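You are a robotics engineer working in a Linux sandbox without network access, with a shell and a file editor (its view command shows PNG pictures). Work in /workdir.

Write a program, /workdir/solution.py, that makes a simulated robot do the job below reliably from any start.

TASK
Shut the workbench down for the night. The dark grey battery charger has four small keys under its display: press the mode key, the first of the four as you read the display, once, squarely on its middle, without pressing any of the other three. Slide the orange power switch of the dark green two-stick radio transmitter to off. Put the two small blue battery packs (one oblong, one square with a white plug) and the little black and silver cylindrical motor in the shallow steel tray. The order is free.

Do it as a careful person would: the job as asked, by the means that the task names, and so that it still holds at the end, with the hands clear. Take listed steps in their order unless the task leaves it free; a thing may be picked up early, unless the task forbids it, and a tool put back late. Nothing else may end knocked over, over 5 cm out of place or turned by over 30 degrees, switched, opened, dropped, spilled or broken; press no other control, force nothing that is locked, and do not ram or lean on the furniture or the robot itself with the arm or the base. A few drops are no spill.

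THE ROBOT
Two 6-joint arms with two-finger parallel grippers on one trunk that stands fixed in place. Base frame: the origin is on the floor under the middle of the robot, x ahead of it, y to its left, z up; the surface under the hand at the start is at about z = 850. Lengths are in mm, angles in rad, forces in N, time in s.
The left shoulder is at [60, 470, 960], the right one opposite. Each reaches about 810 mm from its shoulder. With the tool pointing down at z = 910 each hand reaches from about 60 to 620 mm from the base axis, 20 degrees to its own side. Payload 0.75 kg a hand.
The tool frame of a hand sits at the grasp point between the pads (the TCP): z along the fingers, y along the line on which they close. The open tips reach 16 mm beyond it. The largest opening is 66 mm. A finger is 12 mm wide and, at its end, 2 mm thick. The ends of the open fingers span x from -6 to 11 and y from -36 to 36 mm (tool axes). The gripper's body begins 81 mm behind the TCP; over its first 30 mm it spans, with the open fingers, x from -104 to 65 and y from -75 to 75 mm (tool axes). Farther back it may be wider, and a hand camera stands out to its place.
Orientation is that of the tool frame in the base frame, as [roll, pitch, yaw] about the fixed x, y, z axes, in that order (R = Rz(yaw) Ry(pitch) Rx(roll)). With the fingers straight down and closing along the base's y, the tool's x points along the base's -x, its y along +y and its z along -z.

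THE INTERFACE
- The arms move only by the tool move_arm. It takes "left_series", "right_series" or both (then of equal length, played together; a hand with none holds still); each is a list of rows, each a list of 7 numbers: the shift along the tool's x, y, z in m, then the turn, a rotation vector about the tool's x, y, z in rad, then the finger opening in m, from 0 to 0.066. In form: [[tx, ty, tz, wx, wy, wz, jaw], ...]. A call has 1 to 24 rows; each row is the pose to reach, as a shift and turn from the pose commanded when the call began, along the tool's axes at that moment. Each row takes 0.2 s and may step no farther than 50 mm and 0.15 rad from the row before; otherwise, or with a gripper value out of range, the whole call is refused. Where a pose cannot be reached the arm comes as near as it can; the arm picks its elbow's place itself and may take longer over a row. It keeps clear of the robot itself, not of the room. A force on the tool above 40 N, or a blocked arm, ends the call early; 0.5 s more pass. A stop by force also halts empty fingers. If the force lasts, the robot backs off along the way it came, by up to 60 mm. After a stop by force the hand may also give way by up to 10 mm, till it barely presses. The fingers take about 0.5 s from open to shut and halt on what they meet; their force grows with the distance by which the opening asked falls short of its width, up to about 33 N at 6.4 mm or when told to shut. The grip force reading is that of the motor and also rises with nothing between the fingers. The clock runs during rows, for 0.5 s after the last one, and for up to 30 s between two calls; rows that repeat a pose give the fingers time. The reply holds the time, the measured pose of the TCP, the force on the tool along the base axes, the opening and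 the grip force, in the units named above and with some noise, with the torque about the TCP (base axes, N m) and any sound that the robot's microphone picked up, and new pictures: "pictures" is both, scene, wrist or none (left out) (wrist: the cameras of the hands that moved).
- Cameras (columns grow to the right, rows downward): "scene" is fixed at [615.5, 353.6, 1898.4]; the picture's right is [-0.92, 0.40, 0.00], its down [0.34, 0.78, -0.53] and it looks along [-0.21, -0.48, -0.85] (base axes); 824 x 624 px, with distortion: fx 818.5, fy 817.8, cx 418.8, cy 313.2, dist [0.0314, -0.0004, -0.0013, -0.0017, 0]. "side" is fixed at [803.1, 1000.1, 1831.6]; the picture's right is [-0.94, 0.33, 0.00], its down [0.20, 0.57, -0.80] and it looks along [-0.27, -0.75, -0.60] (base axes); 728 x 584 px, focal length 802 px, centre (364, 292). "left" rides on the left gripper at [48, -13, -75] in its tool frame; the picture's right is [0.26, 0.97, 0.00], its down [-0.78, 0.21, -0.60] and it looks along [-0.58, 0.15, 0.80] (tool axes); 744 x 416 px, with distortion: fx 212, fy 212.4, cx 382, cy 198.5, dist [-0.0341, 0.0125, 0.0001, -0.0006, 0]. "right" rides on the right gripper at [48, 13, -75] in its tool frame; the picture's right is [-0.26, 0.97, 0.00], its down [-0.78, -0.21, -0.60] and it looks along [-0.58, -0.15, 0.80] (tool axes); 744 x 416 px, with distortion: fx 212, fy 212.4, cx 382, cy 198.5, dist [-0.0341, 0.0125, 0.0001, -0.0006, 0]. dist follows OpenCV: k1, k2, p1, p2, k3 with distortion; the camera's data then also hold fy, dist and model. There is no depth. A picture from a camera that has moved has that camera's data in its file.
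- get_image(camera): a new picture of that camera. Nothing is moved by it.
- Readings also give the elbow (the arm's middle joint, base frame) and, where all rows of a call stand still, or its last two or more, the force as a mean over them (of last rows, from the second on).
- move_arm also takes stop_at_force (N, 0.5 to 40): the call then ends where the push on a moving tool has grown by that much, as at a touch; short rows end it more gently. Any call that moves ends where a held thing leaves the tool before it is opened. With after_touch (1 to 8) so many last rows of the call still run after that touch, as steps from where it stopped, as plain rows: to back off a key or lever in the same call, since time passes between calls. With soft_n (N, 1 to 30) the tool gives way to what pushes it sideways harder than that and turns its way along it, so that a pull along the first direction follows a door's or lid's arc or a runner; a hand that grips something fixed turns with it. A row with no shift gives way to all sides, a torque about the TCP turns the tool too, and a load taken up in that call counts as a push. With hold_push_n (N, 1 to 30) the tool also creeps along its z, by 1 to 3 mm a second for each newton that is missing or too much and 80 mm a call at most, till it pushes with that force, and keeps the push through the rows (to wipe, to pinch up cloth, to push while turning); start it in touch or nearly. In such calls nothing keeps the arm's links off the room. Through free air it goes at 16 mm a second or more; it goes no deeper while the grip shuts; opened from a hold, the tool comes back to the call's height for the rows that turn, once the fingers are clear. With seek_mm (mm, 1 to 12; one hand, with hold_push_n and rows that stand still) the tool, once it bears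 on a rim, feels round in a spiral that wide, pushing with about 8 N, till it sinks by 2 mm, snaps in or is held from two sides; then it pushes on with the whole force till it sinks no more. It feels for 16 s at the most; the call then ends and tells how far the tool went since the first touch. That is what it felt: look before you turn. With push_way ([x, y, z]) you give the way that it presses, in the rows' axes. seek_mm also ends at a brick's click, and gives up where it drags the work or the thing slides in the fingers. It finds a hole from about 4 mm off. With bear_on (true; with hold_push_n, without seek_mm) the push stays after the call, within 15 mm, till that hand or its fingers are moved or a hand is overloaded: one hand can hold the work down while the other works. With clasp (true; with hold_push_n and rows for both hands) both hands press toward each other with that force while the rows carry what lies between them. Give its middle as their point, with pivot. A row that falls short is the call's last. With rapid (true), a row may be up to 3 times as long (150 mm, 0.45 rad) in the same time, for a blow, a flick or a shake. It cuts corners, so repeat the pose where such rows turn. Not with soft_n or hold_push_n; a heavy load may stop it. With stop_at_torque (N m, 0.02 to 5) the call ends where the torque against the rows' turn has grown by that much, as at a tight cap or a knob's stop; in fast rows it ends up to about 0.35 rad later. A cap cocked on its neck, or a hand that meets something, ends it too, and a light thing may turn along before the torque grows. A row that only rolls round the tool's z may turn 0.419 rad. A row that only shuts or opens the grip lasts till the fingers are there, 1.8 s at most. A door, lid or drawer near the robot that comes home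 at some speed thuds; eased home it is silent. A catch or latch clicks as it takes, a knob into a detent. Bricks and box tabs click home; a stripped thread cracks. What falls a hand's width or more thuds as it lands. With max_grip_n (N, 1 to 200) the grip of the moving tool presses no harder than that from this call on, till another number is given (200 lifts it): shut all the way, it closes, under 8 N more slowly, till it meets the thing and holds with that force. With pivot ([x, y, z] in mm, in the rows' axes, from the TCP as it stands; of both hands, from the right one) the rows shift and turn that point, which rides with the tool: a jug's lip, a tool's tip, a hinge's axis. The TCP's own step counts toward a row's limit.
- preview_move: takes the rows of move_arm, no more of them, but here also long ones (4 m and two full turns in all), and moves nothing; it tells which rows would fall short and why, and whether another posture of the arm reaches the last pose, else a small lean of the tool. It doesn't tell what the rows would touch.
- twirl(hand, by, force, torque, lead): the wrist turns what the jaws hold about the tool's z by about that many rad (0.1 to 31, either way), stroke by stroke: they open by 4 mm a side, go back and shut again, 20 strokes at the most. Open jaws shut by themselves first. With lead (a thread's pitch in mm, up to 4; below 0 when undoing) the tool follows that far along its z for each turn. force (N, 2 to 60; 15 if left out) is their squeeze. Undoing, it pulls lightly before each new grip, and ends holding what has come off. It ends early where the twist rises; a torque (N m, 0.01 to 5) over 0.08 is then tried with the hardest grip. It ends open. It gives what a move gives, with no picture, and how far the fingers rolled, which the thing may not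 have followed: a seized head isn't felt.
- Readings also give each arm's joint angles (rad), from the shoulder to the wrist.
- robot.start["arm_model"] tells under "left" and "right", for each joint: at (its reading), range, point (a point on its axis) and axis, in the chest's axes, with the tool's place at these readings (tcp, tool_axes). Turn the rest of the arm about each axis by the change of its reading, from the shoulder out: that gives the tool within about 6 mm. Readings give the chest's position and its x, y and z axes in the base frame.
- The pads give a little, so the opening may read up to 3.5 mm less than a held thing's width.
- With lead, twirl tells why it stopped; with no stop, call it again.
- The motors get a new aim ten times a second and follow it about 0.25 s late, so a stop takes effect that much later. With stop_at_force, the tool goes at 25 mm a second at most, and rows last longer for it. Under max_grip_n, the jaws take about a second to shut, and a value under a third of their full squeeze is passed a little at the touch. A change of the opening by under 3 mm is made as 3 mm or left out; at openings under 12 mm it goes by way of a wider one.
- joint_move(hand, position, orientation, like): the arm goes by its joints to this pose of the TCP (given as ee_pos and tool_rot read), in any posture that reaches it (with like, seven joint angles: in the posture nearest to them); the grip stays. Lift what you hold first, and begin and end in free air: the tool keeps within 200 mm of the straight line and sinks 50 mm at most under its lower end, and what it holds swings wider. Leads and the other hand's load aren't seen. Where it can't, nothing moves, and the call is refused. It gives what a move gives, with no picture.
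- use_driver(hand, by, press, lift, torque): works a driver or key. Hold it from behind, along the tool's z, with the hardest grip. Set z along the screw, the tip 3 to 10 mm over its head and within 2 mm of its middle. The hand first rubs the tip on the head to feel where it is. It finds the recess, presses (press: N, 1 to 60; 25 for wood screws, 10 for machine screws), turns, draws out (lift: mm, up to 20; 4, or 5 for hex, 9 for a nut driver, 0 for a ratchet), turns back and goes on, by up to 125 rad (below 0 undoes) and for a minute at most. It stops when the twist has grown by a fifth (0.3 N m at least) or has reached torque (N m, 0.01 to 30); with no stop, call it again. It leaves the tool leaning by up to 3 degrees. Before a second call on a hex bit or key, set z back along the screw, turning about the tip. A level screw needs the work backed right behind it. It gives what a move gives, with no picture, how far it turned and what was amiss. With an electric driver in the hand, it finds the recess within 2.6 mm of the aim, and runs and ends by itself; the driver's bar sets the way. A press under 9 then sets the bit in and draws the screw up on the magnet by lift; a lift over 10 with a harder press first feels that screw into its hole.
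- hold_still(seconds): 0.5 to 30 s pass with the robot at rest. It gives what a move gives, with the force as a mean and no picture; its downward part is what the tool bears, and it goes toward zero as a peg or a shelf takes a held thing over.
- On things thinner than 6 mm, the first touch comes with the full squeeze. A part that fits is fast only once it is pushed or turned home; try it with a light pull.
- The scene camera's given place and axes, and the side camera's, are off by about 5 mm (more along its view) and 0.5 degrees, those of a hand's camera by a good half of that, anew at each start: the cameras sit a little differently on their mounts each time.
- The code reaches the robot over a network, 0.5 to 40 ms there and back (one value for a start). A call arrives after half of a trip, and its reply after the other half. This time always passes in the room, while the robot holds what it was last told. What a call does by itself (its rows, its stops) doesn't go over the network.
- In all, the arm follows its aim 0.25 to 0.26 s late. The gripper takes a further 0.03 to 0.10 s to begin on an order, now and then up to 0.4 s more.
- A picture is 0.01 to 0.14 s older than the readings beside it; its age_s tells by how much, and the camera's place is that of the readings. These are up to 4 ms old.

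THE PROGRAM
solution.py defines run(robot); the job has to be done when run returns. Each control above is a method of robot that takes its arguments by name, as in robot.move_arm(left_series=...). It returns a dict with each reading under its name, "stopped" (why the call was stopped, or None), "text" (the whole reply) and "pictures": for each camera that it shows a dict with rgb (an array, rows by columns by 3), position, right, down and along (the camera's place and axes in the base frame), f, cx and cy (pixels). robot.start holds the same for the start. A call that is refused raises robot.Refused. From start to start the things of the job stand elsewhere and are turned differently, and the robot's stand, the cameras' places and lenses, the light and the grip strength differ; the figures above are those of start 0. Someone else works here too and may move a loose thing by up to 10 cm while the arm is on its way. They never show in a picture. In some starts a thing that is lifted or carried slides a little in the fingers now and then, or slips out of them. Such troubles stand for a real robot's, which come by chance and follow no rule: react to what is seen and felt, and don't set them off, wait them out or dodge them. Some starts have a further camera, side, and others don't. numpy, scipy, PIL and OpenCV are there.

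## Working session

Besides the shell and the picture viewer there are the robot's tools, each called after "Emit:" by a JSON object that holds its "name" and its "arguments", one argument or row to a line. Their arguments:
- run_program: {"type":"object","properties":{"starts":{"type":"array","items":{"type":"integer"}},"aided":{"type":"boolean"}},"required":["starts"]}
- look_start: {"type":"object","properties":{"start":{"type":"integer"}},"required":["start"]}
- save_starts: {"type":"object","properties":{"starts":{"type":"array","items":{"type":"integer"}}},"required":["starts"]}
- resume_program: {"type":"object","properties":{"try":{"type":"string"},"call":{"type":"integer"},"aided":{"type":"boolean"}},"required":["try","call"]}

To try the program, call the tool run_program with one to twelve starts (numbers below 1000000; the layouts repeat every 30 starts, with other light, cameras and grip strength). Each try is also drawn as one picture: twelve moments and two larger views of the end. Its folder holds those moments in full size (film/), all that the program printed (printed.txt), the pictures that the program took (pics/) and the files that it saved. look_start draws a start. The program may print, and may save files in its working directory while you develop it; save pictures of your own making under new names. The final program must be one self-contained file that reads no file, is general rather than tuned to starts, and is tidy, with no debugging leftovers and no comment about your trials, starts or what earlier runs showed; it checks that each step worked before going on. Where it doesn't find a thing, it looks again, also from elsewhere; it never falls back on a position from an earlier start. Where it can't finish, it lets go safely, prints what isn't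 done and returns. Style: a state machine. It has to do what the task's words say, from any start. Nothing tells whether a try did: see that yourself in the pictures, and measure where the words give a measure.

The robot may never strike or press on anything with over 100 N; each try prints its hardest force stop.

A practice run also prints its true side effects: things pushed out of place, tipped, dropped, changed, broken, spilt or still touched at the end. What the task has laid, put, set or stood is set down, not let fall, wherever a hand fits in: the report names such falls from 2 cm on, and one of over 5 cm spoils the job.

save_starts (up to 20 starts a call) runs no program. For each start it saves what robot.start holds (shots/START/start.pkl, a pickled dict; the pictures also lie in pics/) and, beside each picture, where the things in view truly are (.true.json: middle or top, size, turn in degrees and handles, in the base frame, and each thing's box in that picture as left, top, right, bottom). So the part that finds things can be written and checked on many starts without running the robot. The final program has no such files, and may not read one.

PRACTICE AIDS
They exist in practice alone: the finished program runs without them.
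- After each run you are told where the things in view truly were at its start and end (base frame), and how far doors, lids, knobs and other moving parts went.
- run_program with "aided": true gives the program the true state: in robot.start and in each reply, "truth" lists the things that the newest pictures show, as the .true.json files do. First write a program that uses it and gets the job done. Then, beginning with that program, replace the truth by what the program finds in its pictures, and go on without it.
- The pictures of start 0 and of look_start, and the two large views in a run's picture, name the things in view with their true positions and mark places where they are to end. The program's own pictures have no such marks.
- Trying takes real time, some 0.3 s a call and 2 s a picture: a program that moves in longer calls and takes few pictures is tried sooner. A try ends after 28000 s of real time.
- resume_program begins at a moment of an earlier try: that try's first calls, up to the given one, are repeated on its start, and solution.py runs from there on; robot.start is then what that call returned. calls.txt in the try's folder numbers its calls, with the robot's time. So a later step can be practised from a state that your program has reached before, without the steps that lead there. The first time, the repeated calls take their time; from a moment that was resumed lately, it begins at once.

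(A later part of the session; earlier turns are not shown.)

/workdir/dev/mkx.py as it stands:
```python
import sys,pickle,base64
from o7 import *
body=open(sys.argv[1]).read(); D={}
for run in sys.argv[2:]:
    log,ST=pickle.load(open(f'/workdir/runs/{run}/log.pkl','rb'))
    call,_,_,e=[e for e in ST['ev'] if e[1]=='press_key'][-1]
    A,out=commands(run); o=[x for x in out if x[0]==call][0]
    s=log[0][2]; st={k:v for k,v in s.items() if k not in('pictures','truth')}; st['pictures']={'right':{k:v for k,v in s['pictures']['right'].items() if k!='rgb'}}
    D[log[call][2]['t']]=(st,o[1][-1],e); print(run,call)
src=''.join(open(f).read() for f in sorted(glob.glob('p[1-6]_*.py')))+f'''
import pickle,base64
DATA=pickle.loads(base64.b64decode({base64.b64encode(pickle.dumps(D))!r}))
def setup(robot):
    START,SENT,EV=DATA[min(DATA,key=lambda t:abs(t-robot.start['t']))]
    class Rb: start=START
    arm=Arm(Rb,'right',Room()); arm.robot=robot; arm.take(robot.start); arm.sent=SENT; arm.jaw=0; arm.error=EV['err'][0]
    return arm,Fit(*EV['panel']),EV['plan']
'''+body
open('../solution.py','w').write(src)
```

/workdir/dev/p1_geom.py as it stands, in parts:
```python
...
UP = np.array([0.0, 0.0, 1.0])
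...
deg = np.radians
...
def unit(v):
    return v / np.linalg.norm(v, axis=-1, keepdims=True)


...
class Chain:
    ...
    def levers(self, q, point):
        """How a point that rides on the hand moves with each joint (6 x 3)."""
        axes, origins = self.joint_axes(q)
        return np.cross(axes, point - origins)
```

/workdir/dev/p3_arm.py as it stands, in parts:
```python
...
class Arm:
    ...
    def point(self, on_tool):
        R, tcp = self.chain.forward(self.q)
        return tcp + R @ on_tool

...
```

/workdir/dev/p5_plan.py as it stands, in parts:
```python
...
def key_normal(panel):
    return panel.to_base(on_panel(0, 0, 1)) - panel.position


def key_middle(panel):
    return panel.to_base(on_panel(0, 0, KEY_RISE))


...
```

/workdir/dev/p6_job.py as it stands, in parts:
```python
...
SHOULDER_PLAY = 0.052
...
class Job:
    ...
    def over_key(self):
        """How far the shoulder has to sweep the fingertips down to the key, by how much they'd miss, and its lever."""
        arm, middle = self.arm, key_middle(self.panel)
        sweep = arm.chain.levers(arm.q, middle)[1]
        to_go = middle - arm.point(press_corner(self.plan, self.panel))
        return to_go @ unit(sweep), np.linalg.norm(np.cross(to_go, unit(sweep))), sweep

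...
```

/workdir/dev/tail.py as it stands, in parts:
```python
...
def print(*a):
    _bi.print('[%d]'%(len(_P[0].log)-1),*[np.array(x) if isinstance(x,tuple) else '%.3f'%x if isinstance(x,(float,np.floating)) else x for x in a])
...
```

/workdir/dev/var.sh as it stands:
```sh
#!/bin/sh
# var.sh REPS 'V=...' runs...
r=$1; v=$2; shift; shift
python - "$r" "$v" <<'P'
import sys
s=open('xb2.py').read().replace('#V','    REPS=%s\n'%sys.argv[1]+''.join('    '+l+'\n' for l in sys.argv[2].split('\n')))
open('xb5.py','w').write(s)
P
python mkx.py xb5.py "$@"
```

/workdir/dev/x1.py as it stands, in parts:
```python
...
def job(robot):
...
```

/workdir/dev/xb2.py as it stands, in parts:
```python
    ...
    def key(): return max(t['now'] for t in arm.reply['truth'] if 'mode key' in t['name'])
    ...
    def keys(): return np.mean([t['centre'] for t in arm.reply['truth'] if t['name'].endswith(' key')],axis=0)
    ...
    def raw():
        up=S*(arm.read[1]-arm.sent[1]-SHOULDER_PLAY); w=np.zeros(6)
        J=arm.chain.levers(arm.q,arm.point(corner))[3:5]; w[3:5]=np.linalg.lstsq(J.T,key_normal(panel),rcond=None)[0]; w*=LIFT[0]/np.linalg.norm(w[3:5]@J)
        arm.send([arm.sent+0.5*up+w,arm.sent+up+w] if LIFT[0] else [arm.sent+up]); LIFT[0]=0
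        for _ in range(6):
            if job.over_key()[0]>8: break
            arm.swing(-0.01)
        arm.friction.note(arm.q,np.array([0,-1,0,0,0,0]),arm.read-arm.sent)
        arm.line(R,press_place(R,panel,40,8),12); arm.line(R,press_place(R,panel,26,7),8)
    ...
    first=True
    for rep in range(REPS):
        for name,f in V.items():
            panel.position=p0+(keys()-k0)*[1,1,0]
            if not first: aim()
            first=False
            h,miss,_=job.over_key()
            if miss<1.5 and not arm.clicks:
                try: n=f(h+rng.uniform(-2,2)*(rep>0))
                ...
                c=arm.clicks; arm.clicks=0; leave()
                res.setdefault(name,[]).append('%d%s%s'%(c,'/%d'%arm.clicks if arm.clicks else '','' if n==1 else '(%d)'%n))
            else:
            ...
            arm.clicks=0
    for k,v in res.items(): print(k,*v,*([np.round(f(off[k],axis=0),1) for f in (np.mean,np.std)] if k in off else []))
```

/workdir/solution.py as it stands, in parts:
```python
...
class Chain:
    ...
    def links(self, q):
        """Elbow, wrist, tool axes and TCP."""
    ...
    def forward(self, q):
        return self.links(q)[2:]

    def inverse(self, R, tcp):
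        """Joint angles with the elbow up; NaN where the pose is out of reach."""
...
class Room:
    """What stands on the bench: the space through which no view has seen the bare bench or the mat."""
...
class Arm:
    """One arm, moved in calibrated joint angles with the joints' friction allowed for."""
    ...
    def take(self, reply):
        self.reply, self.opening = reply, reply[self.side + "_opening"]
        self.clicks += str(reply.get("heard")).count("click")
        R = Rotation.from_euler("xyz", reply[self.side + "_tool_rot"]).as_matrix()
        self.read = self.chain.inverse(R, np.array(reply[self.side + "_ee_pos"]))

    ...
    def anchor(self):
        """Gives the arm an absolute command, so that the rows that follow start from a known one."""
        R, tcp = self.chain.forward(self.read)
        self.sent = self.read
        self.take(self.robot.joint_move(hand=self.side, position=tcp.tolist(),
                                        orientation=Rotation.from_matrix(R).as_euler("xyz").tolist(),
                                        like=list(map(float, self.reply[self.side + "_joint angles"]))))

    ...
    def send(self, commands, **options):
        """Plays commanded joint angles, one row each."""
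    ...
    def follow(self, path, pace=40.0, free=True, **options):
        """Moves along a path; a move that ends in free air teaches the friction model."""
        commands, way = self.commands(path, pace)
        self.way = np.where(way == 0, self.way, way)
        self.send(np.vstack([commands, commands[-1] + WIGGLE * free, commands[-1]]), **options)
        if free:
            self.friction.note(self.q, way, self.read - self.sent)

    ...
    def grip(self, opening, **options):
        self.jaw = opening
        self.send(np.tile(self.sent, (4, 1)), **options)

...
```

Emit:
{"name": "run_program", "arguments": {
  "starts": [16],
  "aided": true
}}

```text
start 16: the program ran to its end; ended at 48 s after 54 calls; force stops 0; side effects: none; picture: runs/031_start16/film.png
truly, at the start (base frame, mm): charger mode key middle [759.0, -312.0, 883.0], slid to -0.0 (shut 0.0, open 1.0); radio power switch middle [492.0, 130.0, 892.0], slid to 10.0 (shut 0.0, open 10.0); flat battery pack middle [256.0, -107.0, 856.0], turned 130.0 degrees; steel parts tray top [506.0, -100.0, 852.0], turned -90.0 degrees; small battery pack middle [356.0, 2.0, 855.0], turned 172.0 degrees; brushless motor middle [338.0, -267.0, 858.0], turned -104.0 degrees; charger minus key middle [761.0, -330.0, 883.0], slid to -0.0 (shut 0.0, open 1.0); charger plus key middle [764.0, -348.0, 883.0], slid to -0.0 (shut 0.0, open 1.0); charger start key middle [766.0, -365.0, 883.0], slid to -0.0 (shut 0.0, open 1.0); steering stick middle [520.0, 84.0, 913.0], turned to 0.0 degrees (shut 0.0, open 25.0); throttle stick middle [520.0, 176.0, 913.0], turned to -0.0 degrees (shut 0.0, open 25.0); radio transmitter middle [520.0, 130.0, 869.0], turned -90.0 degrees; steel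 parts tray middle [506.0, -100.0, 860.0], turned -90.0 degrees; front left wheel middle [581.0, -482.0, 938.0], turned to -0.0 degrees (shut 0.0, open 360.0)
truly, at the end (base frame, mm): charger mode key middle [759.0, -312.0, 883.0], slid to -0.0 (shut 0.0, open 1.0); radio power switch middle [492.0, 130.0, 892.0], slid to 10.0 (shut 0.0, open 10.0); flat battery pack middle [256.0, -107.0, 856.0], turned 130.0 degrees; steel parts tray top [506.0, -100.0, 852.0], turned -90.0 degrees; small battery pack middle [356.0, 2.0, 855.0], turned 172.0 degrees; brushless motor middle [338.0, -267.0, 858.0], turned -104.0 degrees; charger minus key middle [761.0, -330.0, 883.0], slid to -0.0 (shut 0.0, open 1.0); charger plus key middle [764.0, -348.0, 883.0], slid to -0.0 (shut 0.0, open 1.0); charger start key middle [766.0, -365.0, 883.0], slid to -0.0 (shut 0.0, open 1.0); cream pack plug middle [690.0, -358.0, 1009.0], turned 96.0 degrees; battery strap middle [675.0, -368.0, 1003.0], turned to 180.0 degrees (shut 0.0, open 180.0); cream pack balance plug middle [656.0, -376.0, 988.0], turned -35.0 degrees; battery pack middle [678.0, -431.0, 989.0], turned -90.0 degrees; controller lead middle [680.0, -398.0, 971.0]; controller lead middle [684.0, -398.0, 971.0]; front right wheel middle [581.0, -380.0, 966.0], turned to -0.0 degrees (shut 0.0, open 360.0)
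truly, parts that move: charger mode key slides from 0 (shut) to 1 (open) mm: -0 at the start, -0 to -0 on the way, -0 at the end; radio power switch slides from 0 (shut) to 10 (open) mm: 10 at the start, 10 to 10 on the way, 10 at the end; charger minus key slides from 0 (shut) to 1 (open) mm: -0 at the start, -0 to -0 on the way, -0 at the end; charger plus key slides from 0 (shut) to 1 (open) mm: -0 at the start, -0 to -0 on the way, -0 at the end; charger start key slides from 0 (shut) to 1 (open) mm: -0 at the start, -0 to -0 on the way, -0 at the end; steering stick turns from 0 (shut) to 25 (open) degrees: 0 at the start, 0 to 0 on the way, 0 at the end; throttle stick turns from 0 (shut) to 25 (open) degrees: -0 at the start, -0 to -0 on the way, -0 at the end; front left wheel turns from 0 (shut) to 360 (open) degrees: -0 at the start, -0 to -0 on the way, -0 at the end
off [  -0.1 1373.9  197.4   -2.2   -0.6    0.8]
0.4 [0.4 3.3 5.4 2.5 2.7 4.7] 11.600000000000001
off [   1.  1374.8  195.6   -2.     0.7    2. ]
0.5 [0.4 1.5 3.6 4.2 2.4 4.9] 11.599999999999998
[[  0   0   0   0   0   0   0   0   0   0   0   0  -1   0  -1   0]
 [  0  -1  -1  -2  -1  -1   0  -2  -1  -2  -1  -1  -2   3   2   4]
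 [  0   2   0   2  -2  -3  -1   4   2   3   3   4   8  -2  -2  -4]
 [  0  -1   0   3   2   4  -1  -3  -9   2   2   1  -2   4   6   2]
 [  0  -2  -1   2   3   3   3   1   2  -1  -2  -3  -5   2   0   2]
 [  0  -1   0  -9  -9  -6   0   4   3  -7  -4  -3  -3 -12 -10  -6]]
off [  -1.1 1373.7  198.8   -1.6   -1.2    0.6]
0.9 [0.6 1.6 1.7 3.5 2.1 5.2] 11.5
```

```bash
cd /workdir/dev; cat p[1-6]_*.py > ../solution.py; cat >> ../solution.py <<'E'

def run(robot):
    np.set_printoptions(precision=1,suppress=True,linewidth=200)
    arm=Arm(robot,'right',Room()); arm.anchor(); arm.grip(0); used=[0,1,3,4,5,6]
    for bend,st in ((0.5,0.003),(0.45,0.008)):
        q=np.array([0.41,-0.75-bend/2,bend,-.86,.9,-1.95]); arm.follow(np.linspace(arm.q,q,20)[1:],25)
        out=[]; F=[]
        for n in range(20):
            R,tcp=arm.chain.forward(arm.sent); w0=arm.chain.links(arm.sent)[1]; w1=arm.chain.links(arm.sent+[0,st,0,0,0,0])[1]
            arm.send([arm.chain.inverse(R,tcp+w1-w0)])
            out.append(arm.read*1000); F.append(arm.reply['right_contact_force'][0])
        print(np.round(np.array(out)-out[0]).astype(int).T[1:]); print(np.round(F))
    F=[]
    for n in range(20): arm.send([arm.sent]); F.append(arm.reply['right_contact_force'][0])
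    print(np.round(F))
E
```

```text
(no output)
```

Emit:
{"name": "run_program", "arguments": {
  "starts": [16],
  "aided": true
}}

```text
start 16: the program ran to its end; ended at 55 s after 65 calls; force stops 0; side effects: none; picture: runs/032_start16/film.png
truly, at the start (base frame, mm): charger mode key middle [759.0, -312.0, 883.0], slid to -0.0 (shut 0.0, open 1.0); radio power switch middle [492.0, 130.0, 892.0], slid to 10.0 (shut 0.0, open 10.0); flat battery pack middle [256.0, -107.0, 856.0], turned 130.0 degrees; steel parts tray top [506.0, -100.0, 852.0], turned -90.0 degrees; small battery pack middle [356.0, 2.0, 855.0], turned 172.0 degrees; brushless motor middle [338.0, -267.0, 858.0], turned -104.0 degrees; charger minus key middle [761.0, -330.0, 883.0], slid to -0.0 (shut 0.0, open 1.0); charger plus key middle [764.0, -348.0, 883.0], slid to -0.0 (shut 0.0, open 1.0); charger start key middle [766.0, -365.0, 883.0], slid to -0.0 (shut 0.0, open 1.0); steering stick middle [520.0, 84.0, 913.0], turned to 0.0 degrees (shut 0.0, open 25.0); throttle stick middle [520.0, 176.0, 913.0], turned to -0.0 degrees (shut 0.0, open 25.0); radio transmitter middle [520.0, 130.0, 869.0], turned -90.0 degrees; steel parts tray middle [506.0, -100.0, 860.0], turned -90.0 degrees; front left wheel middle [581.0, -482.0, 938.0], turned to -0.0 degrees (shut 0.0, open 360.0)
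truly, at the end (base frame, mm): charger mode key middle [759.0, -312.0, 883.0], slid to -0.0 (shut 0.0, open 1.0); radio power switch middle [492.0, 130.0, 892.0], slid to 10.0 (shut 0.0, open 10.0); flat battery pack middle [256.0, -107.0, 856.0], turned 130.0 degrees; steel parts tray top [506.0, -100.0, 852.0], turned -90.0 degrees; small battery pack middle [356.0, 2.0, 855.0], turned 172.0 degrees; brushless motor middle [338.0, -267.0, 858.0], turned -104.0 degrees; charger minus key middle [761.0, -330.0, 883.0], slid to -0.0 (shut 0.0, open 1.0); charger plus key middle [764.0, -348.0, 883.0], slid to -0.0 (shut 0.0, open 1.0); charger start key middle [766.0, -365.0, 883.0], slid to -0.0 (shut 0.0, open 1.0); cream pack plug middle [690.0, -358.0, 1009.0], turned 96.0 degrees; battery strap middle [675.0, -368.0, 1003.0], turned to 180.0 degrees (shut 0.0, open 180.0); pack wire middle [689.0, -385.0, 1003.0]; pack wire middle [685.0, -385.0, 1002.0]; balance wire middle [664.0, -391.0, 996.0]; balance wire middle [660.0, -393.0, 996.0]; balance wire middle [661.0, -389.0, 995.0]
truly, parts that move: charger mode key slides from 0 (shut) to 1 (open) mm: -0 at the start, -0 to -0 on the way, -0 at the end; radio power switch slides from 0 (shut) to 10 (open) mm: 10 at the start, 10 to 10 on the way, 10 at the end; charger minus key slides from 0 (shut) to 1 (open) mm: -0 at the start, -0 to -0 on the way, -0 at the end; charger plus key slides from 0 (shut) to 1 (open) mm: -0 at the start, -0 to -0 on the way, -0 at the end; charger start key slides from 0 (shut) to 1 (open) mm: -0 at the start, -0 to -0 on the way, -0 at the end; steering stick turns from 0 (shut) to 25 (open) degrees: 0 at the start, 0 to 0 on the way, 0 at the end; throttle stick turns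 from 0 (shut) to 25 (open) degrees: -0 at the start, -0 to -0 on the way, -0 at the end; front left wheel turns from 0 (shut) to 360 (open) degrees: -0 at the start, -0 to -0 on the way, -0 at the end
[[  0   9   9  18  17  19  25  30  36  37  35  41  49  49  51  51  57  59  67  71]
 [  0  -4  -1  -9  -9  -8 -10 -16 -21 -21 -17 -17 -20 -20 -17 -13 -21 -16 -20 -22]
 [  0  -1  -1  -3  -3  -7  -7  -7  -6  -9 -10 -12 -12 -14 -16 -18 -19 -23 -23 -21]
 [  0   2  -2  -4  -5  -6  -6 -10  -8  -8 -12 -11 -12 -14 -17 -22 -17 -24 -24 -26]
 [  0   1   2   3   5  10  10  14  10  19  21  22  23  27  31  35  35  41  41  40]]
[ -4. -20. -17. -21.  -6. -10. -21. -20. -18.   2.   4.  -9. -13. -10.  -8.  -8. -11.  -4. -20. -22.]
[[   0   -2   -3   -2    0   11   23   28   31   39   48   52   62   72   81   90   97  104  113  123]
 [   0    2    7    4    0  -10  -14  -14  -10   -5   -7   -4   -2   -3    0    1    0   -7   -5   -4]
 [   0   -4   -9  -12  -17  -20  -23  -30  -38  -47  -50  -59  -62  -68  -74  -77  -84  -93 -100 -103]
 [   0  -10  -20  -17  -23  -21  -20  -26  -36  -41  -45  -52  -56  -62  -66  -70  -77  -79  -83  -86]
 [   0    9   18   20   30   33   37   50   62   74   79   93   98  107  116  122  132  144  152  156]]
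[  8.  17.  14. -13. -20. -12. -20.  -9.   2. -10.  -4.   2.  -9.  -7. -17. -22. -18.   2.  -8. -19.]
[-16. -16. -16. -14. -14. -13. -13. -12. -11. -11. -11. -11. -11. -15. -14. -13. -13. -13. -11. -12.]
```

```bash
cd /workdir/dev; python - <<'E'
s=open('xb2.py').read()
s=s.replace("#V","""    def tr(mm,per,mode):
        R0,tcp=arm.chain.forward(arm.sent); n=max(1,round(abs(mm)/per))
        d=-UP if mode=='z' else unit(arm.chain.levers(arm.sent,arm.chain.links(arm.sent)[1])[1])
        arm.send(arm.chain.inverse(R0,tcp+np.linspace(0,mm,n+1)[1:,None]*d))
    def push(h,per,over,mode):
        tr(h+over,per,mode); n=1
        for st in (8,8,8):
            if not arm.clicks: tr(st,per,mode); n+=1
        return n
#V""")
open('xb2.py','w').write(s)
E
./var.sh 18 "V={'%s %s %s'%a:lambda h,a=a:push(h,*a) for a in ((2.6,9,'z'),(1.3,9,'z'),(6,14,'z'),(2.6,9,'w'),(6,14,'w'))}" 020_start16 020_start17
```

```text
020_start16 83
020_start17 87
```

Emit:
{"name": "resume_program", "arguments": {
  "try": "020_start16",
  "call": 83,
  "aided": true
}}

```text
start 16: the program ran to its end; ended at 1415 s after 949 calls; force stops 0; side effects: none; picture: runs/033_start16/film.png
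truly, at the start (base frame, mm): charger mode key middle [759.0, -312.0, 883.0], slid to -0.0 (shut 0.0, open 1.0); radio power switch middle [492.0, 130.0, 892.0], slid to 10.0 (shut 0.0, open 10.0); flat battery pack middle [256.0, -107.0, 856.0], turned 130.0 degrees; steel parts tray top [506.0, -100.0, 852.0], turned -90.0 degrees; small battery pack middle [356.0, 2.0, 855.0], turned 172.0 degrees; brushless motor middle [338.0, -267.0, 858.0], turned -104.0 degrees; charger minus key middle [761.0, -330.0, 883.0], slid to -0.0 (shut 0.0, open 1.0); charger plus key middle [764.0, -348.0, 883.0], slid to -0.0 (shut 0.0, open 1.0); charger start key middle [766.0, -365.0, 883.0], slid to -0.0 (shut 0.0, open 1.0); steering stick middle [520.0, 84.0, 913.0], turned to 0.0 degrees (shut 0.0, open 25.0); throttle stick middle [520.0, 176.0, 913.0], turned to -0.0 degrees (shut 0.0, open 25.0); radio transmitter middle [520.0, 130.0, 869.0], turned -90.0 degrees; steel parts tray middle [506.0, -100.0, 860.0], turned -90.0 degrees; front left wheel middle [581.0, -482.0, 938.0], turned to -0.0 degrees (shut 0.0, open 360.0)
truly, at the end (base frame, mm): charger mode key middle [767.0, -309.0, 883.0], slid to -0.0 (shut 0.0, open 1.0); radio power switch middle [480.0, 131.0, 892.0], slid to -0.0 (shut 0.0, open 10.0); flat battery pack middle [509.0, -125.0, 858.0], turned 99.0 degrees; steel parts tray top [506.0, -100.0, 852.0], turned -90.0 degrees; small battery pack middle [500.0, -70.0, 857.0], turned -157.0 degrees; brushless motor middle [482.0, -105.0, 860.0], turned -89.0 degrees; charger minus key middle [769.0, -327.0, 883.0], slid to -0.0 (shut 0.0, open 1.0); charger plus key middle [771.0, -345.0, 883.0], slid to -0.0 (shut 0.0, open 1.0); charger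 start key middle [773.0, -363.0, 883.0], slid to -0.0 (shut 0.0, open 1.0); rear right wheel middle [736.0, -380.0, 966.0], turned to -0.0 degrees (shut 0.0, open 360.0); battery charger middle [814.0, -331.0, 881.0], turned 96.0 degrees; crawler battery socket middle [682.0, -393.0, 948.0], turned 90.0 degrees; cream pack plug middle [690.0, -358.0, 1009.0], turned 96.0 degrees; pack wire middle [829.0, -231.0, 884.0]; controller lead middle [684.0, -398.0, 971.0]; battery strap middle [675.0, -368.0, 1003.0], turned to 180.0 degrees (shut 0.0, open 180.0)
truly, parts that move: charger mode key slides from 0 (shut) to 1 (open) mm: -0 at the start, -0 to 1.2 on the way, -0 at the end; radio power switch slides from 0 (shut) to 10 (open) mm: 10 at the start, -0 to 10 on the way, -0 at the end; charger minus key slides from 0 (shut) to 1 (open) mm: -0 at the start, -0 to -0 on the way, -0 at the end; charger plus key slides from 0 (shut) to 1 (open) mm: -0 at the start, -0 to -0 on the way, -0 at the end; charger start key slides from 0 (shut) to 1 (open) mm: -0 at the start, -0 to -0 on the way, -0 at the end; steering stick turns from 0 (shut) to 25 (open) degrees: 0 at the start, 0 to 0 on the way, 0 at the end; throttle stick turns from 0 (shut) to 25 (open) degrees: -0 at the start, -0 to -0 on the way, -0 at the end; front left wheel turns from 0 (shut) to 360 (open) degrees: -0 at the start, -0 to -0 on the way, -0 at the end
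2.6 9 z 1 1 1 2 1 1 1 1 1 1(2) 1 1 1 1 1(2) 1(2) 1 1 [ 1.5 -0.7 -1.2] [0.8 0.5 0.4]
1.3 9 z 2 1 1 1 1 1 1 1(2) 1 1 1 1 1(2) 2 1 1(2) 1 1(2) [ 1.3 -0.6 -1.4] [0.9 0.4 0.5]
6 14 z 1 1 1 1 1 1 1 1 1 1 1 2 1 1 1 1 1 1 [ 1.7 -0.4 -1.6] [0.6 0.6 0.3]
2.6 9 w 2 1 1 1 1 1 1 1 1 1 1 2 1 1 1(2) x1 1 1 [ 2.6 -0.4 -1.4] [1.  0.5 0.3]
6 14 w 1 1 1 1 1/1 1 1 1 1 1 1 1 2/1 1 1 1/1 1 1 [ 2.5 -0.3 -1.6] [1.  0.6 0.4]
```

```bash
cd /workdir/dev; cat p[1-6]_*.py > ../solution.py; cat >> ../solution.py <<'E'

def run(robot):
    np.set_printoptions(precision=1,suppress=True,linewidth=220)
    arm=Arm(robot,'right',Room()); arm.anchor(); arm.grip(0); used=[0,1,3,4,5,6]
    bend=0.5; q=np.array([0.0,-0.6-bend/2,bend,-.86,.9,-1.95]); arm.follow(np.linspace(arm.q,q,20)[1:],25)
    arm.send([arm.sent+[0,0.012,0.012,0,0,0]])
    R,tcp=arm.chain.forward(arm.sent); w=arm.chain.links(arm.sent)[1]; rad=unit(w-arm.chain.shoulder); tan=np.cross([0,1,0],rad); Y=np.array([0,1.,0])
    def go(name,offs):
        out=[]; F=[]; T=[]
        for o in offs:
            arm.send([arm.chain.inverse(R,tcp+o)]); arm.take(robot.hold_still(seconds=0.5))
            out.append(arm.read*1000); F.append(np.array(arm.reply['right_contact_force'])@rad)
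        print(name,np.round(F).astype(int),'elbow',np.round(np.array(out)[:,2]-out[0][2]).astype(int),'roll',np.round(np.array(out)[:,5]-out[0][5]).astype(int))
    go('y+-',[Y*2*(n%2) for n in range(12)])
    go('y',[Y*2*n for n in range(12)])
    go('y1.3',[Y*(22-1.3*n) for n in range(12)])
    go('tan+-',[tan*2.5*(n%2) for n in range(12)])
    go('rad',[rad*-0.25*n for n in range(16)])
E
```

```text
(no output)
```

Emit:
{"name": "run_program", "arguments": {
  "starts": [16],
  "aided": true
}}

```text
start 16: the program ran to its end; ended at 122 s after 133 calls; force stops 0; side effects: none; picture: runs/034_start16/film.png
truly, at the start (base frame, mm): charger mode key middle [759.0, -312.0, 883.0], slid to -0.0 (shut 0.0, open 1.0); radio power switch middle [492.0, 130.0, 892.0], slid to 10.0 (shut 0.0, open 10.0); flat battery pack middle [256.0, -107.0, 856.0], turned 130.0 degrees; steel parts tray top [506.0, -100.0, 852.0], turned -90.0 degrees; small battery pack middle [356.0, 2.0, 855.0], turned 172.0 degrees; brushless motor middle [338.0, -267.0, 858.0], turned -104.0 degrees; charger minus key middle [761.0, -330.0, 883.0], slid to -0.0 (shut 0.0, open 1.0); charger plus key middle [764.0, -348.0, 883.0], slid to -0.0 (shut 0.0, open 1.0); charger start key middle [766.0, -365.0, 883.0], slid to -0.0 (shut 0.0, open 1.0); steering stick middle [520.0, 84.0, 913.0], turned to 0.0 degrees (shut 0.0, open 25.0); throttle stick middle [520.0, 176.0, 913.0], turned to -0.0 degrees (shut 0.0, open 25.0); radio transmitter middle [520.0, 130.0, 869.0], turned -90.0 degrees; steel parts tray middle [506.0, -100.0, 860.0], turned -90.0 degrees; front left wheel middle [581.0, -482.0, 938.0], turned to -0.0 degrees (shut 0.0, open 360.0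)
truly, at the end (base frame, mm): charger mode key middle [759.0, -312.0, 883.0], slid to -0.0 (shut 0.0, open 1.0); radio power switch middle [492.0, 130.0, 892.0], slid to 10.0 (shut 0.0, open 10.0); flat battery pack middle [256.0, -107.0, 856.0], turned 130.0 degrees; steel parts tray top [506.0, -100.0, 852.0], turned -90.0 degrees; small battery pack middle [356.0, 2.0, 855.0], turned 172.0 degrees; brushless motor middle [338.0, -267.0, 858.0], turned -104.0 degrees; charger minus key middle [761.0, -330.0, 883.0], slid to -0.0 (shut 0.0, open 1.0); charger plus key middle [764.0, -348.0, 883.0], slid to -0.0 (shut 0.0, open 1.0); charger start key middle [766.0, -365.0, 883.0], slid to -0.0 (shut 0.0, open 1.0); battery pack middle [678.0, -431.0, 989.0], turned -90.0 degrees; crawler chassis middle [663.0, -431.0, 967.0], turned -90.0 degrees; rear left wheel middle [736.0, -477.0, 923.0], turned to -0.0 degrees (shut 0.0, open 360.0); controller lead middle [684.0, -398.0, 971.0]; controller lead middle [680.0, -398.0, 971.0]; battery strap middle [675.0, -368.0, 1003.0], turned to 180.0 degrees (shut 0.0, open 180.0); rear axle middle [736.0, -428.0, 944.0], turned to 9.0 degrees (shut 0.0, open 11.0)
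truly, parts that move: charger mode key slides from 0 (shut) to 1 (open) mm: -0 at the start, -0 to -0 on the way, -0 at the end; radio power switch slides from 0 (shut) to 10 (open) mm: 10 at the start, 10 to 10 on the way, 10 at the end; charger minus key slides from 0 (shut) to 1 (open) mm: -0 at the start, -0 to -0 on the way, -0 at the end; charger plus key slides from 0 (shut) to 1 (open) mm: -0 at the start, -0 to -0 on the way, -0 at the end; charger start key slides from 0 (shut) to 1 (open) mm: -0 at the start, -0 to -0 on the way, -0 at the end; steering stick turns from 0 (shut) to 25 (open) degrees: 0 at the start, 0 to 0 on the way, 0 at the end; throttle stick turns from 0 (shut) to 25 (open) degrees: -0 at the start, -0 to -0 on the way, -0 at the end; front left wheel turns from 0 (shut) to 360 (open) degrees: -0 at the start, -0 to -0 on the way, -0 at the end
y+- [ -1  -4  -1   9  -3  -9  -2  -2   2  11   6 -19] elbow [ 0  9 10  4  8  8 10  8  4  9  9  9] roll [ 0  4  4  2  2  3  0 -1 -1  1  2  2]
y [-18 -20  -1 -18  -8  -8 -26 -17 -12   0 -18 -25] elbow [  0  -2  -4  -2  -3   0 -10  -9 -14 -18 -14 -11] roll [ 0  1  5  6  7 12 13 13 13 17 19 20]
y1.3 [-23 -19  -5  10  -5  10  -8  12  11   2 -12 -10] elbow [ 0 -8 -9 -5 -1 -4  0  2  2  4  1  2] roll [  0  -2  -2  -3  -1  -4  -5  -6  -6 -12 -14 -15]
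tan+- [-18   0  -5 -24   4   7  17  -1 -12 -24  -3  -1] elbow [ 0  1 -2 -1 -5  2  4  6  6 -3 -1 -1] roll [0 1 2 4 3 3 4 3 4 1 2 2]
rad [-8 -7 14 13  9  9 22 18 16 14 25 21 18 16  3 21] elbow [ 0  0  2  5  3  3 19 20 17 21 25 29 30 30 46 46] roll [ 0  0 -2  0 -1 -2  5  6  5  5  9  9 10  9 20 21]
```

```bash
cd /workdir/dev; python - <<'E'
s=open('xb2.py').read()
a=s.index("    def tr("); b=s.index("#V")
s=s[:a]+'''    def way(ang):
        r=unit((key_middle(panel)-arm.chain.shoulder)*[1,1,0]); return -UP*np.cos(deg(ang))+r*np.sin(deg(ang))
    def tr(mm,per,ang,tap=0):
        R0,tcp=arm.chain.forward(arm.sent); n=max(1,round(abs(mm)/per))
        pts=tcp+np.linspace(0,mm,n+1)[1:,None]*way(ang)
        if tap: pts=np.vstack([pts,pts[-1]-way(-10)*44,pts[-1]-way(-10)*(mm+30)])
        arm.send(arm.chain.inverse(R0,pts))
    def push(h,per,over,ang):
        tr(h+over,per,ang); n=1
        for st in (8,8,8):
            if not arm.clicks: tr(st,per,ang); n+=1
        return n
    def tap(h,per,over,ang):
        tr(h+over,per,ang,1); return 1
    def lift():
        R0,tcp=arm.chain.forward(arm.sent); up=arm.sent+S*min(0,arm.read[1]-arm.sent[1]-SHOULDER_PLAY)
        arm.send([arm.chain.inverse(R0,arm.chain.links(up)[1]+arm.chain.hand*R0[:,2])])
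'''+s[b:]
a=s.index("        up=S*(arm.read"); b=s.index("        for _ in range(6):\n            if job.over_key")
s=s[:a]+"        lift()\n"+s[b:]
a=s.index("    for k,v in res.items()")
s=s[:a]+"    from collections import Counter\n    for k,v in res.items(): print(k,dict(Counter(v)),*([np.round(f(off[k],axis=0),1) for f in (np.mean,np.std)] if k in off else []))\n"
open('xb2.py','w').write(s)
E
./var.sh 28 "V={'%s %s %s'%a:lambda h,a=a:push(h,*a) for a in ((6,14,0),(6,14,-15),(6,12,14),(10,16,0),(16,16,0))}
V|={'tap %s %s %s'%a:lambda h,a=a:tap(h,*a) for a in ((6,12,0),(20,13,0))}" 020_start16 020_start17
```

```text
020_start16 83
020_start17 87
```

Emit:
{"name": "resume_program", "arguments": {
  "try": "020_start16",
  "call": 83,
  "aided": true
}}

```text
start 16: the program crashed; ended at 436 s after 146 calls; force stops 0; side effects: none; picture: runs/035_start16/film.png
truly, at the start (base frame, mm): charger mode key middle [759.0, -312.0, 883.0], slid to -0.0 (shut 0.0, open 1.0); radio power switch middle [492.0, 130.0, 892.0], slid to 10.0 (shut 0.0, open 10.0); flat battery pack middle [256.0, -107.0, 856.0], turned 130.0 degrees; steel parts tray top [506.0, -100.0, 852.0], turned -90.0 degrees; small battery pack middle [356.0, 2.0, 855.0], turned 172.0 degrees; brushless motor middle [338.0, -267.0, 858.0], turned -104.0 degrees; charger minus key middle [761.0, -330.0, 883.0], slid to -0.0 (shut 0.0, open 1.0); charger plus key middle [764.0, -348.0, 883.0], slid to -0.0 (shut 0.0, open 1.0); charger start key middle [766.0, -365.0, 883.0], slid to -0.0 (shut 0.0, open 1.0); steering stick middle [520.0, 84.0, 913.0], turned to 0.0 degrees (shut 0.0, open 25.0); throttle stick middle [520.0, 176.0, 913.0], turned to -0.0 degrees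 (shut 0.0, open 25.0); radio transmitter middle [520.0, 130.0, 869.0], turned -90.0 degrees; steel parts tray middle [506.0, -100.0, 860.0], turned -90.0 degrees; front left wheel middle [581.0, -482.0, 938.0], turned to -0.0 degrees (shut 0.0, open 360.0)
truly, at the end (base frame, mm): charger mode key middle [764.0, -310.0, 883.0], slid to -0.0 (shut 0.0, open 1.0); radio power switch middle [480.0, 131.0, 892.0], slid to -0.0 (shut 0.0, open 10.0); flat battery pack middle [509.0, -125.0, 858.0], turned 99.0 degrees; steel parts tray top [506.0, -100.0, 852.0], turned -90.0 degrees; small battery pack middle [500.0, -70.0, 857.0], turned -157.0 degrees; brushless motor middle [482.0, -105.0, 860.0], turned -89.0 degrees; charger minus key middle [766.0, -328.0, 883.0], slid to -0.0 (shut 0.0, open 1.0); charger plus key middle [768.0, -346.0, 883.0], slid to -0.0 (shut 0.0, open 1.0); charger start key middle [771.0, -364.0, 883.0], slid to -0.0 (shut 0.0, open 1.0); battery charger middle [811.0, -331.0, 881.0], turned 147.0 degrees; rear right wheel middle [736.0, -380.0, 966.0], turned to 0.0 degrees (shut 0.0, open 360.0); pack wire middle [829.0, -231.0, 884.0]; pack wire middle [834.0, -229.0, 880.0]; three-pin crimp housing middle [834.0, -241.0, 856.0], turned 63.0 degrees; balance wire middle [822.0, -219.0, 860.0]; balance wire middle [821.0, -218.0, 860.0]
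truly, parts that move: charger mode key slides from 0 (shut) to 1 (open) mm: -0 at the start, -0 to 1.2 on the way, -0 at the end; radio power switch slides from 0 (shut) to 10 (open) mm: 10 at the start, -0 to 10 on the way, -0 at the end; charger minus key slides from 0 (shut) to 1 (open) mm: -0 at the start, -0 to -0 on the way, -0 at the end; charger plus key slides from 0 (shut) to 1 (open) mm: -0 at the start, -0 to -0 on the way, -0 at the end; charger start key slides from 0 (shut) to 1 (open) mm: -0 at the start, -0 to -0 on the way, -0 at the end; steering stick turns from 0 (shut) to 25 (open) degrees: 0 at the start, 0 to 0 on the way, 0 at the end; throttle stick turns from 0 (shut) to 25 (open) degrees: -0 at the start, -0 to -0 on the way, -0 at the end; front left wheel turns from 0 (shut) to 360 (open) degrees: -0 at the start, -0 to -0 on the way, -0 at the end
  r = _umath_linalg.det(a, signature=signature)
Traceback (most recent call last):
  File "solution.py", line 1623, in run
    try: n=f(h+rng.uniform(-2,2)*(rep>0))
           ~^^^^^^^^^^^^^^^^^^^^^^^^^^^^^
  File "solution.py", line 1596, in <lambda>
    V|={'tap %s %s %s'%a:lambda h,a=a:tap(h,*a) for a in ((6,12,0),(20,13,0))}
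                                      ~~~^^^^^^
  File "solution.py", line 1590, in tap
    tr(h+over,per,ang,1); return 1
    ~~^^^^^^^^^^^^^^^^^^
  File "solution.py", line 1583, in tr
    arm.send(arm.chain.inverse(R0,pts))
    ~~~~~~~~^^^^^^^^^^^^^^^^^^^^^^^^^^^
  File "solution.py", line 569, in send
    while (long := np.flatnonzero(self.strides(commands, 48) > 1)).size:
                                  ~~~~~~~~~~~~^^^^^^^^^^^^^^
  File "solution.py", line 563, in strides
    turned = Rotation.from_matrix(flipped(R[:-1]) @ R[1:]).magnitude()
             ~~~~~~~~~~~~~~~~~~~~^^^^^^^^^^^^^^^^^^^^^^^^^
  File "scipy/spatial/transform/_rotation.pyx", line 1159, in scipy.spatial.transform._rotation.Rotation.from_matrix
numpy.linalg.LinAlgError: SVD did not converge
```

```bash
cd /workdir/dev; python - <<'E'
s=open('xb2.py').read()
s=s.replace("""        if tap: pts=np.vstack([pts,pts[-1]-way(-10)*44,pts[-1]-way(-10)*(mm+30)])
""","""        if tap:
            low=arm.chain.inverse(R0,pts[-1]); pts=np.vstack([pts,*(arm.chain.links(low-S*d/590)[1]+arm.chain.hand*R0[:,2] for d in (44,max(45,mm+30)))])
""")
s=s.replace("            h,miss,_=job.over_key()\n","            h,miss,_=job.over_key(); kk=keys()\n")
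s=s.replace("                res.setdefault(name,[]).append('%d%s%s'","                off[name][-1][1]=(keys()-kk)[0]\n                res.setdefault(name,[]).append('%d%s%s'")
s=s.replace("    for rep in range(REPS):\n","    for rep in range(REPS):\n        if (keys()-k0)[0]>16: break\n")
open('xb2.py','w').write(s)
E
./var.sh 28 "V={'%s %s %s'%a:lambda h,a=a:push(h,*a) for a in ((6,14,0),(6,14,-15),(10,16,-8),(16,16,-8))}
V|={'tap %s %s %s'%a:lambda h,a=a:tap(h,*a) for a in ((6,12,-8),(20,13,-8))}" 020_start16 020_start17
```

```text
020_start16 83
020_start17 87
```

Emit:
{"name": "resume_program", "arguments": {
  "try": "020_start16",
  "call": 83,
  "aided": true
}}

```text
start 16: the program ran to its end; ended at 2363 s after 1908 calls; force stops 3, the hardest at 40 N; side effects: none; picture: runs/036_start16/film.png
truly, at the start (base frame, mm): charger mode key middle [759.0, -312.0, 883.0], slid to -0.0 (shut 0.0, open 1.0); radio power switch middle [492.0, 130.0, 892.0], slid to 10.0 (shut 0.0, open 10.0); flat battery pack middle [256.0, -107.0, 856.0], turned 130.0 degrees; steel parts tray top [506.0, -100.0, 852.0], turned -90.0 degrees; small battery pack middle [356.0, 2.0, 855.0], turned 172.0 degrees; brushless motor middle [338.0, -267.0, 858.0], turned -104.0 degrees; charger minus key middle [761.0, -330.0, 883.0], slid to -0.0 (shut 0.0, open 1.0); charger plus key middle [764.0, -348.0, 883.0], slid to -0.0 (shut 0.0, open 1.0); charger start key middle [766.0, -365.0, 883.0], slid to -0.0 (shut 0.0, open 1.0); steering stick middle [520.0, 84.0, 913.0], turned to 0.0 degrees (shut 0.0, open 25.0); throttle stick middle [520.0, 176.0, 913.0], turned to -0.0 degrees (shut 0.0, open 25.0); radio transmitter middle [520.0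, 130.0, 869.0], turned -90.0 degrees; steel parts tray middle [506.0, -100.0, 860.0], turned -90.0 degrees; front left wheel middle [581.0, -482.0, 938.0], turned to -0.0 degrees (shut 0.0, open 360.0)
truly, at the end (base frame, mm): charger mode key middle [771.0, -311.0, 883.0], slid to -0.0 (shut 0.0, open 1.0); radio power switch middle [480.0, 131.0, 892.0], slid to -0.0 (shut 0.0, open 10.0); flat battery pack middle [509.0, -125.0, 858.0], turned 99.0 degrees; steel parts tray top [506.0, -100.0, 852.0], turned -90.0 degrees; small battery pack middle [500.0, -70.0, 857.0], turned -157.0 degrees; brushless motor middle [482.0, -105.0, 860.0], turned -89.0 degrees; charger minus key middle [772.0, -328.0, 883.0], slid to -0.0 (shut 0.0, open 1.0); charger plus key middle [774.0, -346.0, 883.0], slid to -0.0 (shut 0.0, open 1.0); charger start key middle [776.0, -364.0, 883.0], slid to -0.0 (shut 0.0, open 1.0); rear right wheel middle [736.0, -380.0, 966.0], turned to -0.0 degrees (shut 0.0, open 360.0); battery charger middle [817.0, -332.0, 881.0], turned 22.0 degrees; crawler battery socket middle [682.0, -393.0, 948.0], turned 90.0 degrees; pack wire middle [829.0, -231.0, 884.0]; cream pack plug middle [690.0, -358.0, 1009.0], turned 96.0 degrees; pack wire middle [834.0, -229.0, 880.0]; battery strap middle [675.0, -368.0, 1003.0], turned to 180.0 degrees (shut 0.0, open 180.0)
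truly, parts that move: charger mode key slides from 0 (shut) to 1 (open) mm: -0 at the start, -0 to 1.2 on the way, -0 at the end; radio power switch slides from 0 (shut) to 10 (open) mm: 10 at the start, -0 to 10 on the way, -0 at the end; charger minus key slides from 0 (shut) to 1 (open) mm: -0 at the start, -0 to -0 on the way, -0 at the end; charger plus key slides from 0 (shut) to 1 (open) mm: -0 at the start, -0 to -0 on the way, -0 at the end; charger start key slides from 0 (shut) to 1 (open) mm: -0 at the start, -0 to -0 on the way, -0 at the end; steering stick turns from 0 (shut) to 25 (open) degrees: 0 at the start, 0 to 0 on the way, 0 at the end; throttle stick turns from 0 (shut) to 25 (open) degrees: -0 at the start, -0 to -0 on the way, -0 at the end; front left wheel turns from 0 (shut) to 360 (open) degrees: -0 at the start, -0 to -0 on the way, -0 at the end
6 14 0 {'1/3': 8, '1/2': 8, '1/5': 1, '1/1': 3, '1/4': 1, 'x0': 1, '1': 4, '2': 1, '2/2': 1} [ 1.3  0.  -1.5] [0.8 0.  0.3]
6 14 -15 {'2/3': 2, '1/3': 8, '1/2': 12, '1/1': 5, 'x1': 1} [-1.9  0.1 -1.4] [0.7 0.1 0.1]
10 16 -8 {'1/3': 11, '1/4': 3, '1/2': 9, '1/1': 2, 'x1': 1, 'x2': 1, '2/2': 1} [-0.7  0.1 -1.8] [0.6 0.2 0.2]
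16 16 -8 {'1/1': 1, '1/4': 2, '1/3': 5, '1/2': 6, '2/1': 1, '2/2': 5, '2/3': 6, '2/3(-1)': 1, '2': 1} [-0.8  0.1 -1.9] [0.4 0.2 0.2]
tap 6 12 -8 {'2': 23, '3': 4, 'x0': 1} [-4.3  0.  10.2] [1.3 0.1 1.6]
tap 20 13 -8 {'2': 17, '3': 8, '4': 1, '3/2(-1)': 1, '2/3(-1)': 1} [-4.3  0.1  9.3] [1.6 0.2 3.4]
```

```bash
cd /workdir/dev; python - <<'E'
s=open('xb2.py').read()
a=s.index("    def lift():"); b=s.index("#V")
s=s[:a]+'''    def wrist(mm):
        w=np.zeros(6); J=arm.chain.levers(arm.q,arm.point(corner))[3:5]; w[3:5]=np.linalg.lstsq(J.T,key_normal(panel),rcond=None)[0]; return w*mm/np.linalg.norm(w[3:5]@J)
    def lift():
        up=S*min(0,arm.read[1]-arm.sent[1]-SHOULDER_PLAY); LIFT[0]=rng.choice(LIFTS); w=wrist(LIFT[0])
        arm.send([arm.sent+0.5*up+w,arm.sent+up+w] if LIFT[0] else [arm.sent+up])
    def touch():
        for _ in range(24):
            tr(1.3,1.3,-6)
            if key()>0.05 or arm.clicks: break
    def mix(s,e,w,rows=1):
        touch()
        if arm.clicks: return 0
        n=0
        while not arm.clicks and n<3:
            arm.send(arm.sent+np.linspace(0,1,rows+1)[1:,None]*(S*s/720+E*e/1000-wrist(w))); n+=1
        return n
    def ptr(mm,per,ang):
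        touch()
        return 0 if arm.clicks else push(0,per,mm,ang)
    def small(st,ang,wait=0):
        for _ in range(30):
            tr(st,st,ang)
            if wait and not arm.clicks and job.over_key()[0]<2.5: arm.take(robot.hold_still(seconds=wait))
            if arm.clicks: return 1
    LIFTS=[0,18]
'''+s[b:]
s=s.replace("                res.setdefault(name,[]).append('%d%s%s'%(c,'/%d'%arm.clicks if arm.clicks else '','' if n==1 else '(%d)'%n))",
"                res.setdefault(name,[]).append('%d%s%s'%(c,'/%d'%LIFT[0] if arm.clicks else '','' if n==1 else '(%d)'%n))")
open('xb2.py','w').write(s)
E
./var.sh 24 "V={'mix %s %s %s'%a:lambda h,a=a:mix(*a) for a in ((12,10,5),(10,20,0),(8,10,8))}
V|={'ptr %s %s %s'%a:lambda h,a=a:ptr(*a) for a in ((12,12,0),(10,10,-15))}
V|={'small %s %s %s'%a:lambda h,a=a:small(*a) for a in ((1.3,-6,0),(1.3,-6,2))}" 020_start16 020_start17
```

```text
020_start16 83
020_start17 87
```

Emit:
{"name": "resume_program", "arguments": {
  "try": "020_start16",
  "call": 83,
  "aided": true
}}

```text
start 16: the program ran to its end; ended at 3417 s after 3210 calls; force stops 4, the hardest at 40 N; side effects: charger minus was pressed out of turn; picture: runs/037_start16/film.png
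truly, at the start (base frame, mm): charger mode key middle [759.0, -312.0, 883.0], slid to -0.0 (shut 0.0, open 1.0); radio power switch middle [492.0, 130.0, 892.0], slid to 10.0 (shut 0.0, open 10.0); flat battery pack middle [256.0, -107.0, 856.0], turned 130.0 degrees; steel parts tray top [506.0, -100.0, 852.0], turned -90.0 degrees; small battery pack middle [356.0, 2.0, 855.0], turned 172.0 degrees; brushless motor middle [338.0, -267.0, 858.0], turned -104.0 degrees; charger minus key middle [761.0, -330.0, 883.0], slid to -0.0 (shut 0.0, open 1.0); charger plus key middle [764.0, -348.0, 883.0], slid to -0.0 (shut 0.0, open 1.0); charger start key middle [766.0, -365.0, 883.0], slid to -0.0 (shut 0.0, open 1.0); steering stick middle [520.0, 84.0, 913.0], turned to 0.0 degrees (shut 0.0, open 25.0); throttle stick middle [520.0, 176.0, 913.0], turned to -0.0 degrees (shut 0.0, open 25.0); radio transmitter middle [520.0, 130.0, 869.0], turned -90.0 degrees; steel parts tray middle [506.0, -100.0, 860.0], turned -90.0 degrees; front left wheel middle [581.0, -482.0, 938.0], turned to -0.0 degrees (shut 0.0, open 360.0)
truly, at the end (base frame, mm): charger mode key middle [764.0, -312.0, 883.0], slid to -0.0 (shut 0.0, open 1.0); radio power switch middle [480.0, 131.0, 892.0], slid to -0.0 (shut 0.0, open 10.0); flat battery pack middle [509.0, -125.0, 858.0], turned 99.0 degrees; steel parts tray top [506.0, -100.0, 852.0], turned -90.0 degrees; small battery pack middle [500.0, -70.0, 857.0], turned -157.0 degrees; brushless motor middle [482.0, -105.0, 860.0], turned -89.0 degrees; charger minus key middle [766.0, -330.0, 883.0], slid to -0.0 (shut 0.0, open 1.0); charger plus key middle [769.0, -347.0, 883.0], slid to -0.0 (shut 0.0, open 1.0); charger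 start key middle [771.0, -365.0, 883.0], slid to -0.0 (shut 0.0, open 1.0); rear right wheel middle [736.0, -380.0, 966.0], turned to -0.0 degrees (shut 0.0, open 360.0); battery charger middle [811.0, -332.0, 881.0], turned 147.0 degrees; crawler battery socket middle [682.0, -393.0, 948.0], turned 90.0 degrees; cream pack plug middle [690.0, -358.0, 1009.0], turned 96.0 degrees; pack wire middle [829.0, -231.0, 884.0]; controller lead middle [684.0, -398.0, 971.0]; battery strap middle [675.0, -368.0, 1003.0], turned to 180.0 degrees (shut 0.0, open 180.0)
truly, parts that move: charger mode key slides from 0 (shut) to 1 (open) mm: -0 at the start, -0 to 1.2 on the way, -0 at the end; radio power switch slides from 0 (shut) to 10 (open) mm: 10 at the start, -0 to 10 on the way, -0 at the end; charger minus key slides from 0 (shut) to 1 (open) mm: -0 at the start, -0 to 0.7 on the way, -0 at the end; charger plus key slides from 0 (shut) to 1 (open) mm: -0 at the start, -0 to -0 on the way, -0 at the end; charger start key slides from 0 (shut) to 1 (open) mm: -0 at the start, -0 to -0 on the way, -0 at the end; steering stick turns from 0 (shut) to 25 (open) degrees: 0 at the start, 0 to 0 on the way, 0 at the end; throttle stick turns from 0 (shut) to 25 (open) degrees: -0 at the start, -0 to -0 on the way, -0 at the end; front left wheel turns from 0 (shut) to 360 (open) degrees: -0 at the start, -0 to -0 on the way, -0 at the end
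mix 12 10 5 {'1(0)': 2, '2': 6, '1': 3, '2(0)': 5, '2/18': 4, '1/18': 3, 'x0': 1} [-0.1  0.  -1.3] [0.7 0.1 0.4]
mix 10 20 0 {'2': 5, '2(0)': 2, '1(0)': 8, '2/18': 3, '1': 1, '1/18': 2, '2/0': 1, '1/0(0)': 1, '2/18(0)': 1} [-0.6  0.  -1. ] [1.2 0.1 0.5]
mix 8 10 8 {'2': 6, '1': 3, '1(0)': 6, '1/0': 2, '2/0': 2, '2(0)': 2, 'x0': 1, '2/18': 1, 'x1': 1} [-0.3  0.  -1.2] [0.9 0.1 0.5]
ptr 12 12 0 {'1': 10, '1(0)': 5, '1/0(0)': 1, '1/18': 4, '2(0)': 2, '1/0': 1, '1/18(0)': 1} [ 0.3  0.1 -1.3] [0.8 0.1 0.5]
ptr 10 10 -15 {'2/0': 1, '2': 4, '1': 5, '1/0': 1, '1(0)': 7, '2(0)': 1, 'x0': 1, '4/18(-1)': 1, '1/18': 1, '1/18(0)': 1, '2/18': 1} [ 0.   0.1 -1.2] [0.9 0.3 0.4]
small 1.3 -6 0 {'1': 20, '2': 2, '1/18': 2} [ 0.   0.  -0.8] [0.8 0.  0.4]
small 1.3 -6 2 {'1': 20, 'x0': 1, '2': 2, '1/18': 1} [ 0.3  0.  -0.7] [0.7 0.1 0.3]
leave stops {'mix 10 20 0': 1, 'ptr 12 12 0': 1, 'small 1.3 -6 2': 1}
```

```bash
cd /workdir/dev; sed -i 's/    LIFTS=\[0,18\]/    LIFTS=[0]/' xb2.py; ./var.sh 36 "V={'%s %s %s'%a:lambda h,a=a:push(h,*a) for a in ((6,12,0),(9,13,0),(4,11,0),(6,10,9),(9,11,9))}" 020_start16 020_start17 020_start12 020_start14
```

```text
020_start16 83
020_start17 87
020_start12 85
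020_start14 80
```

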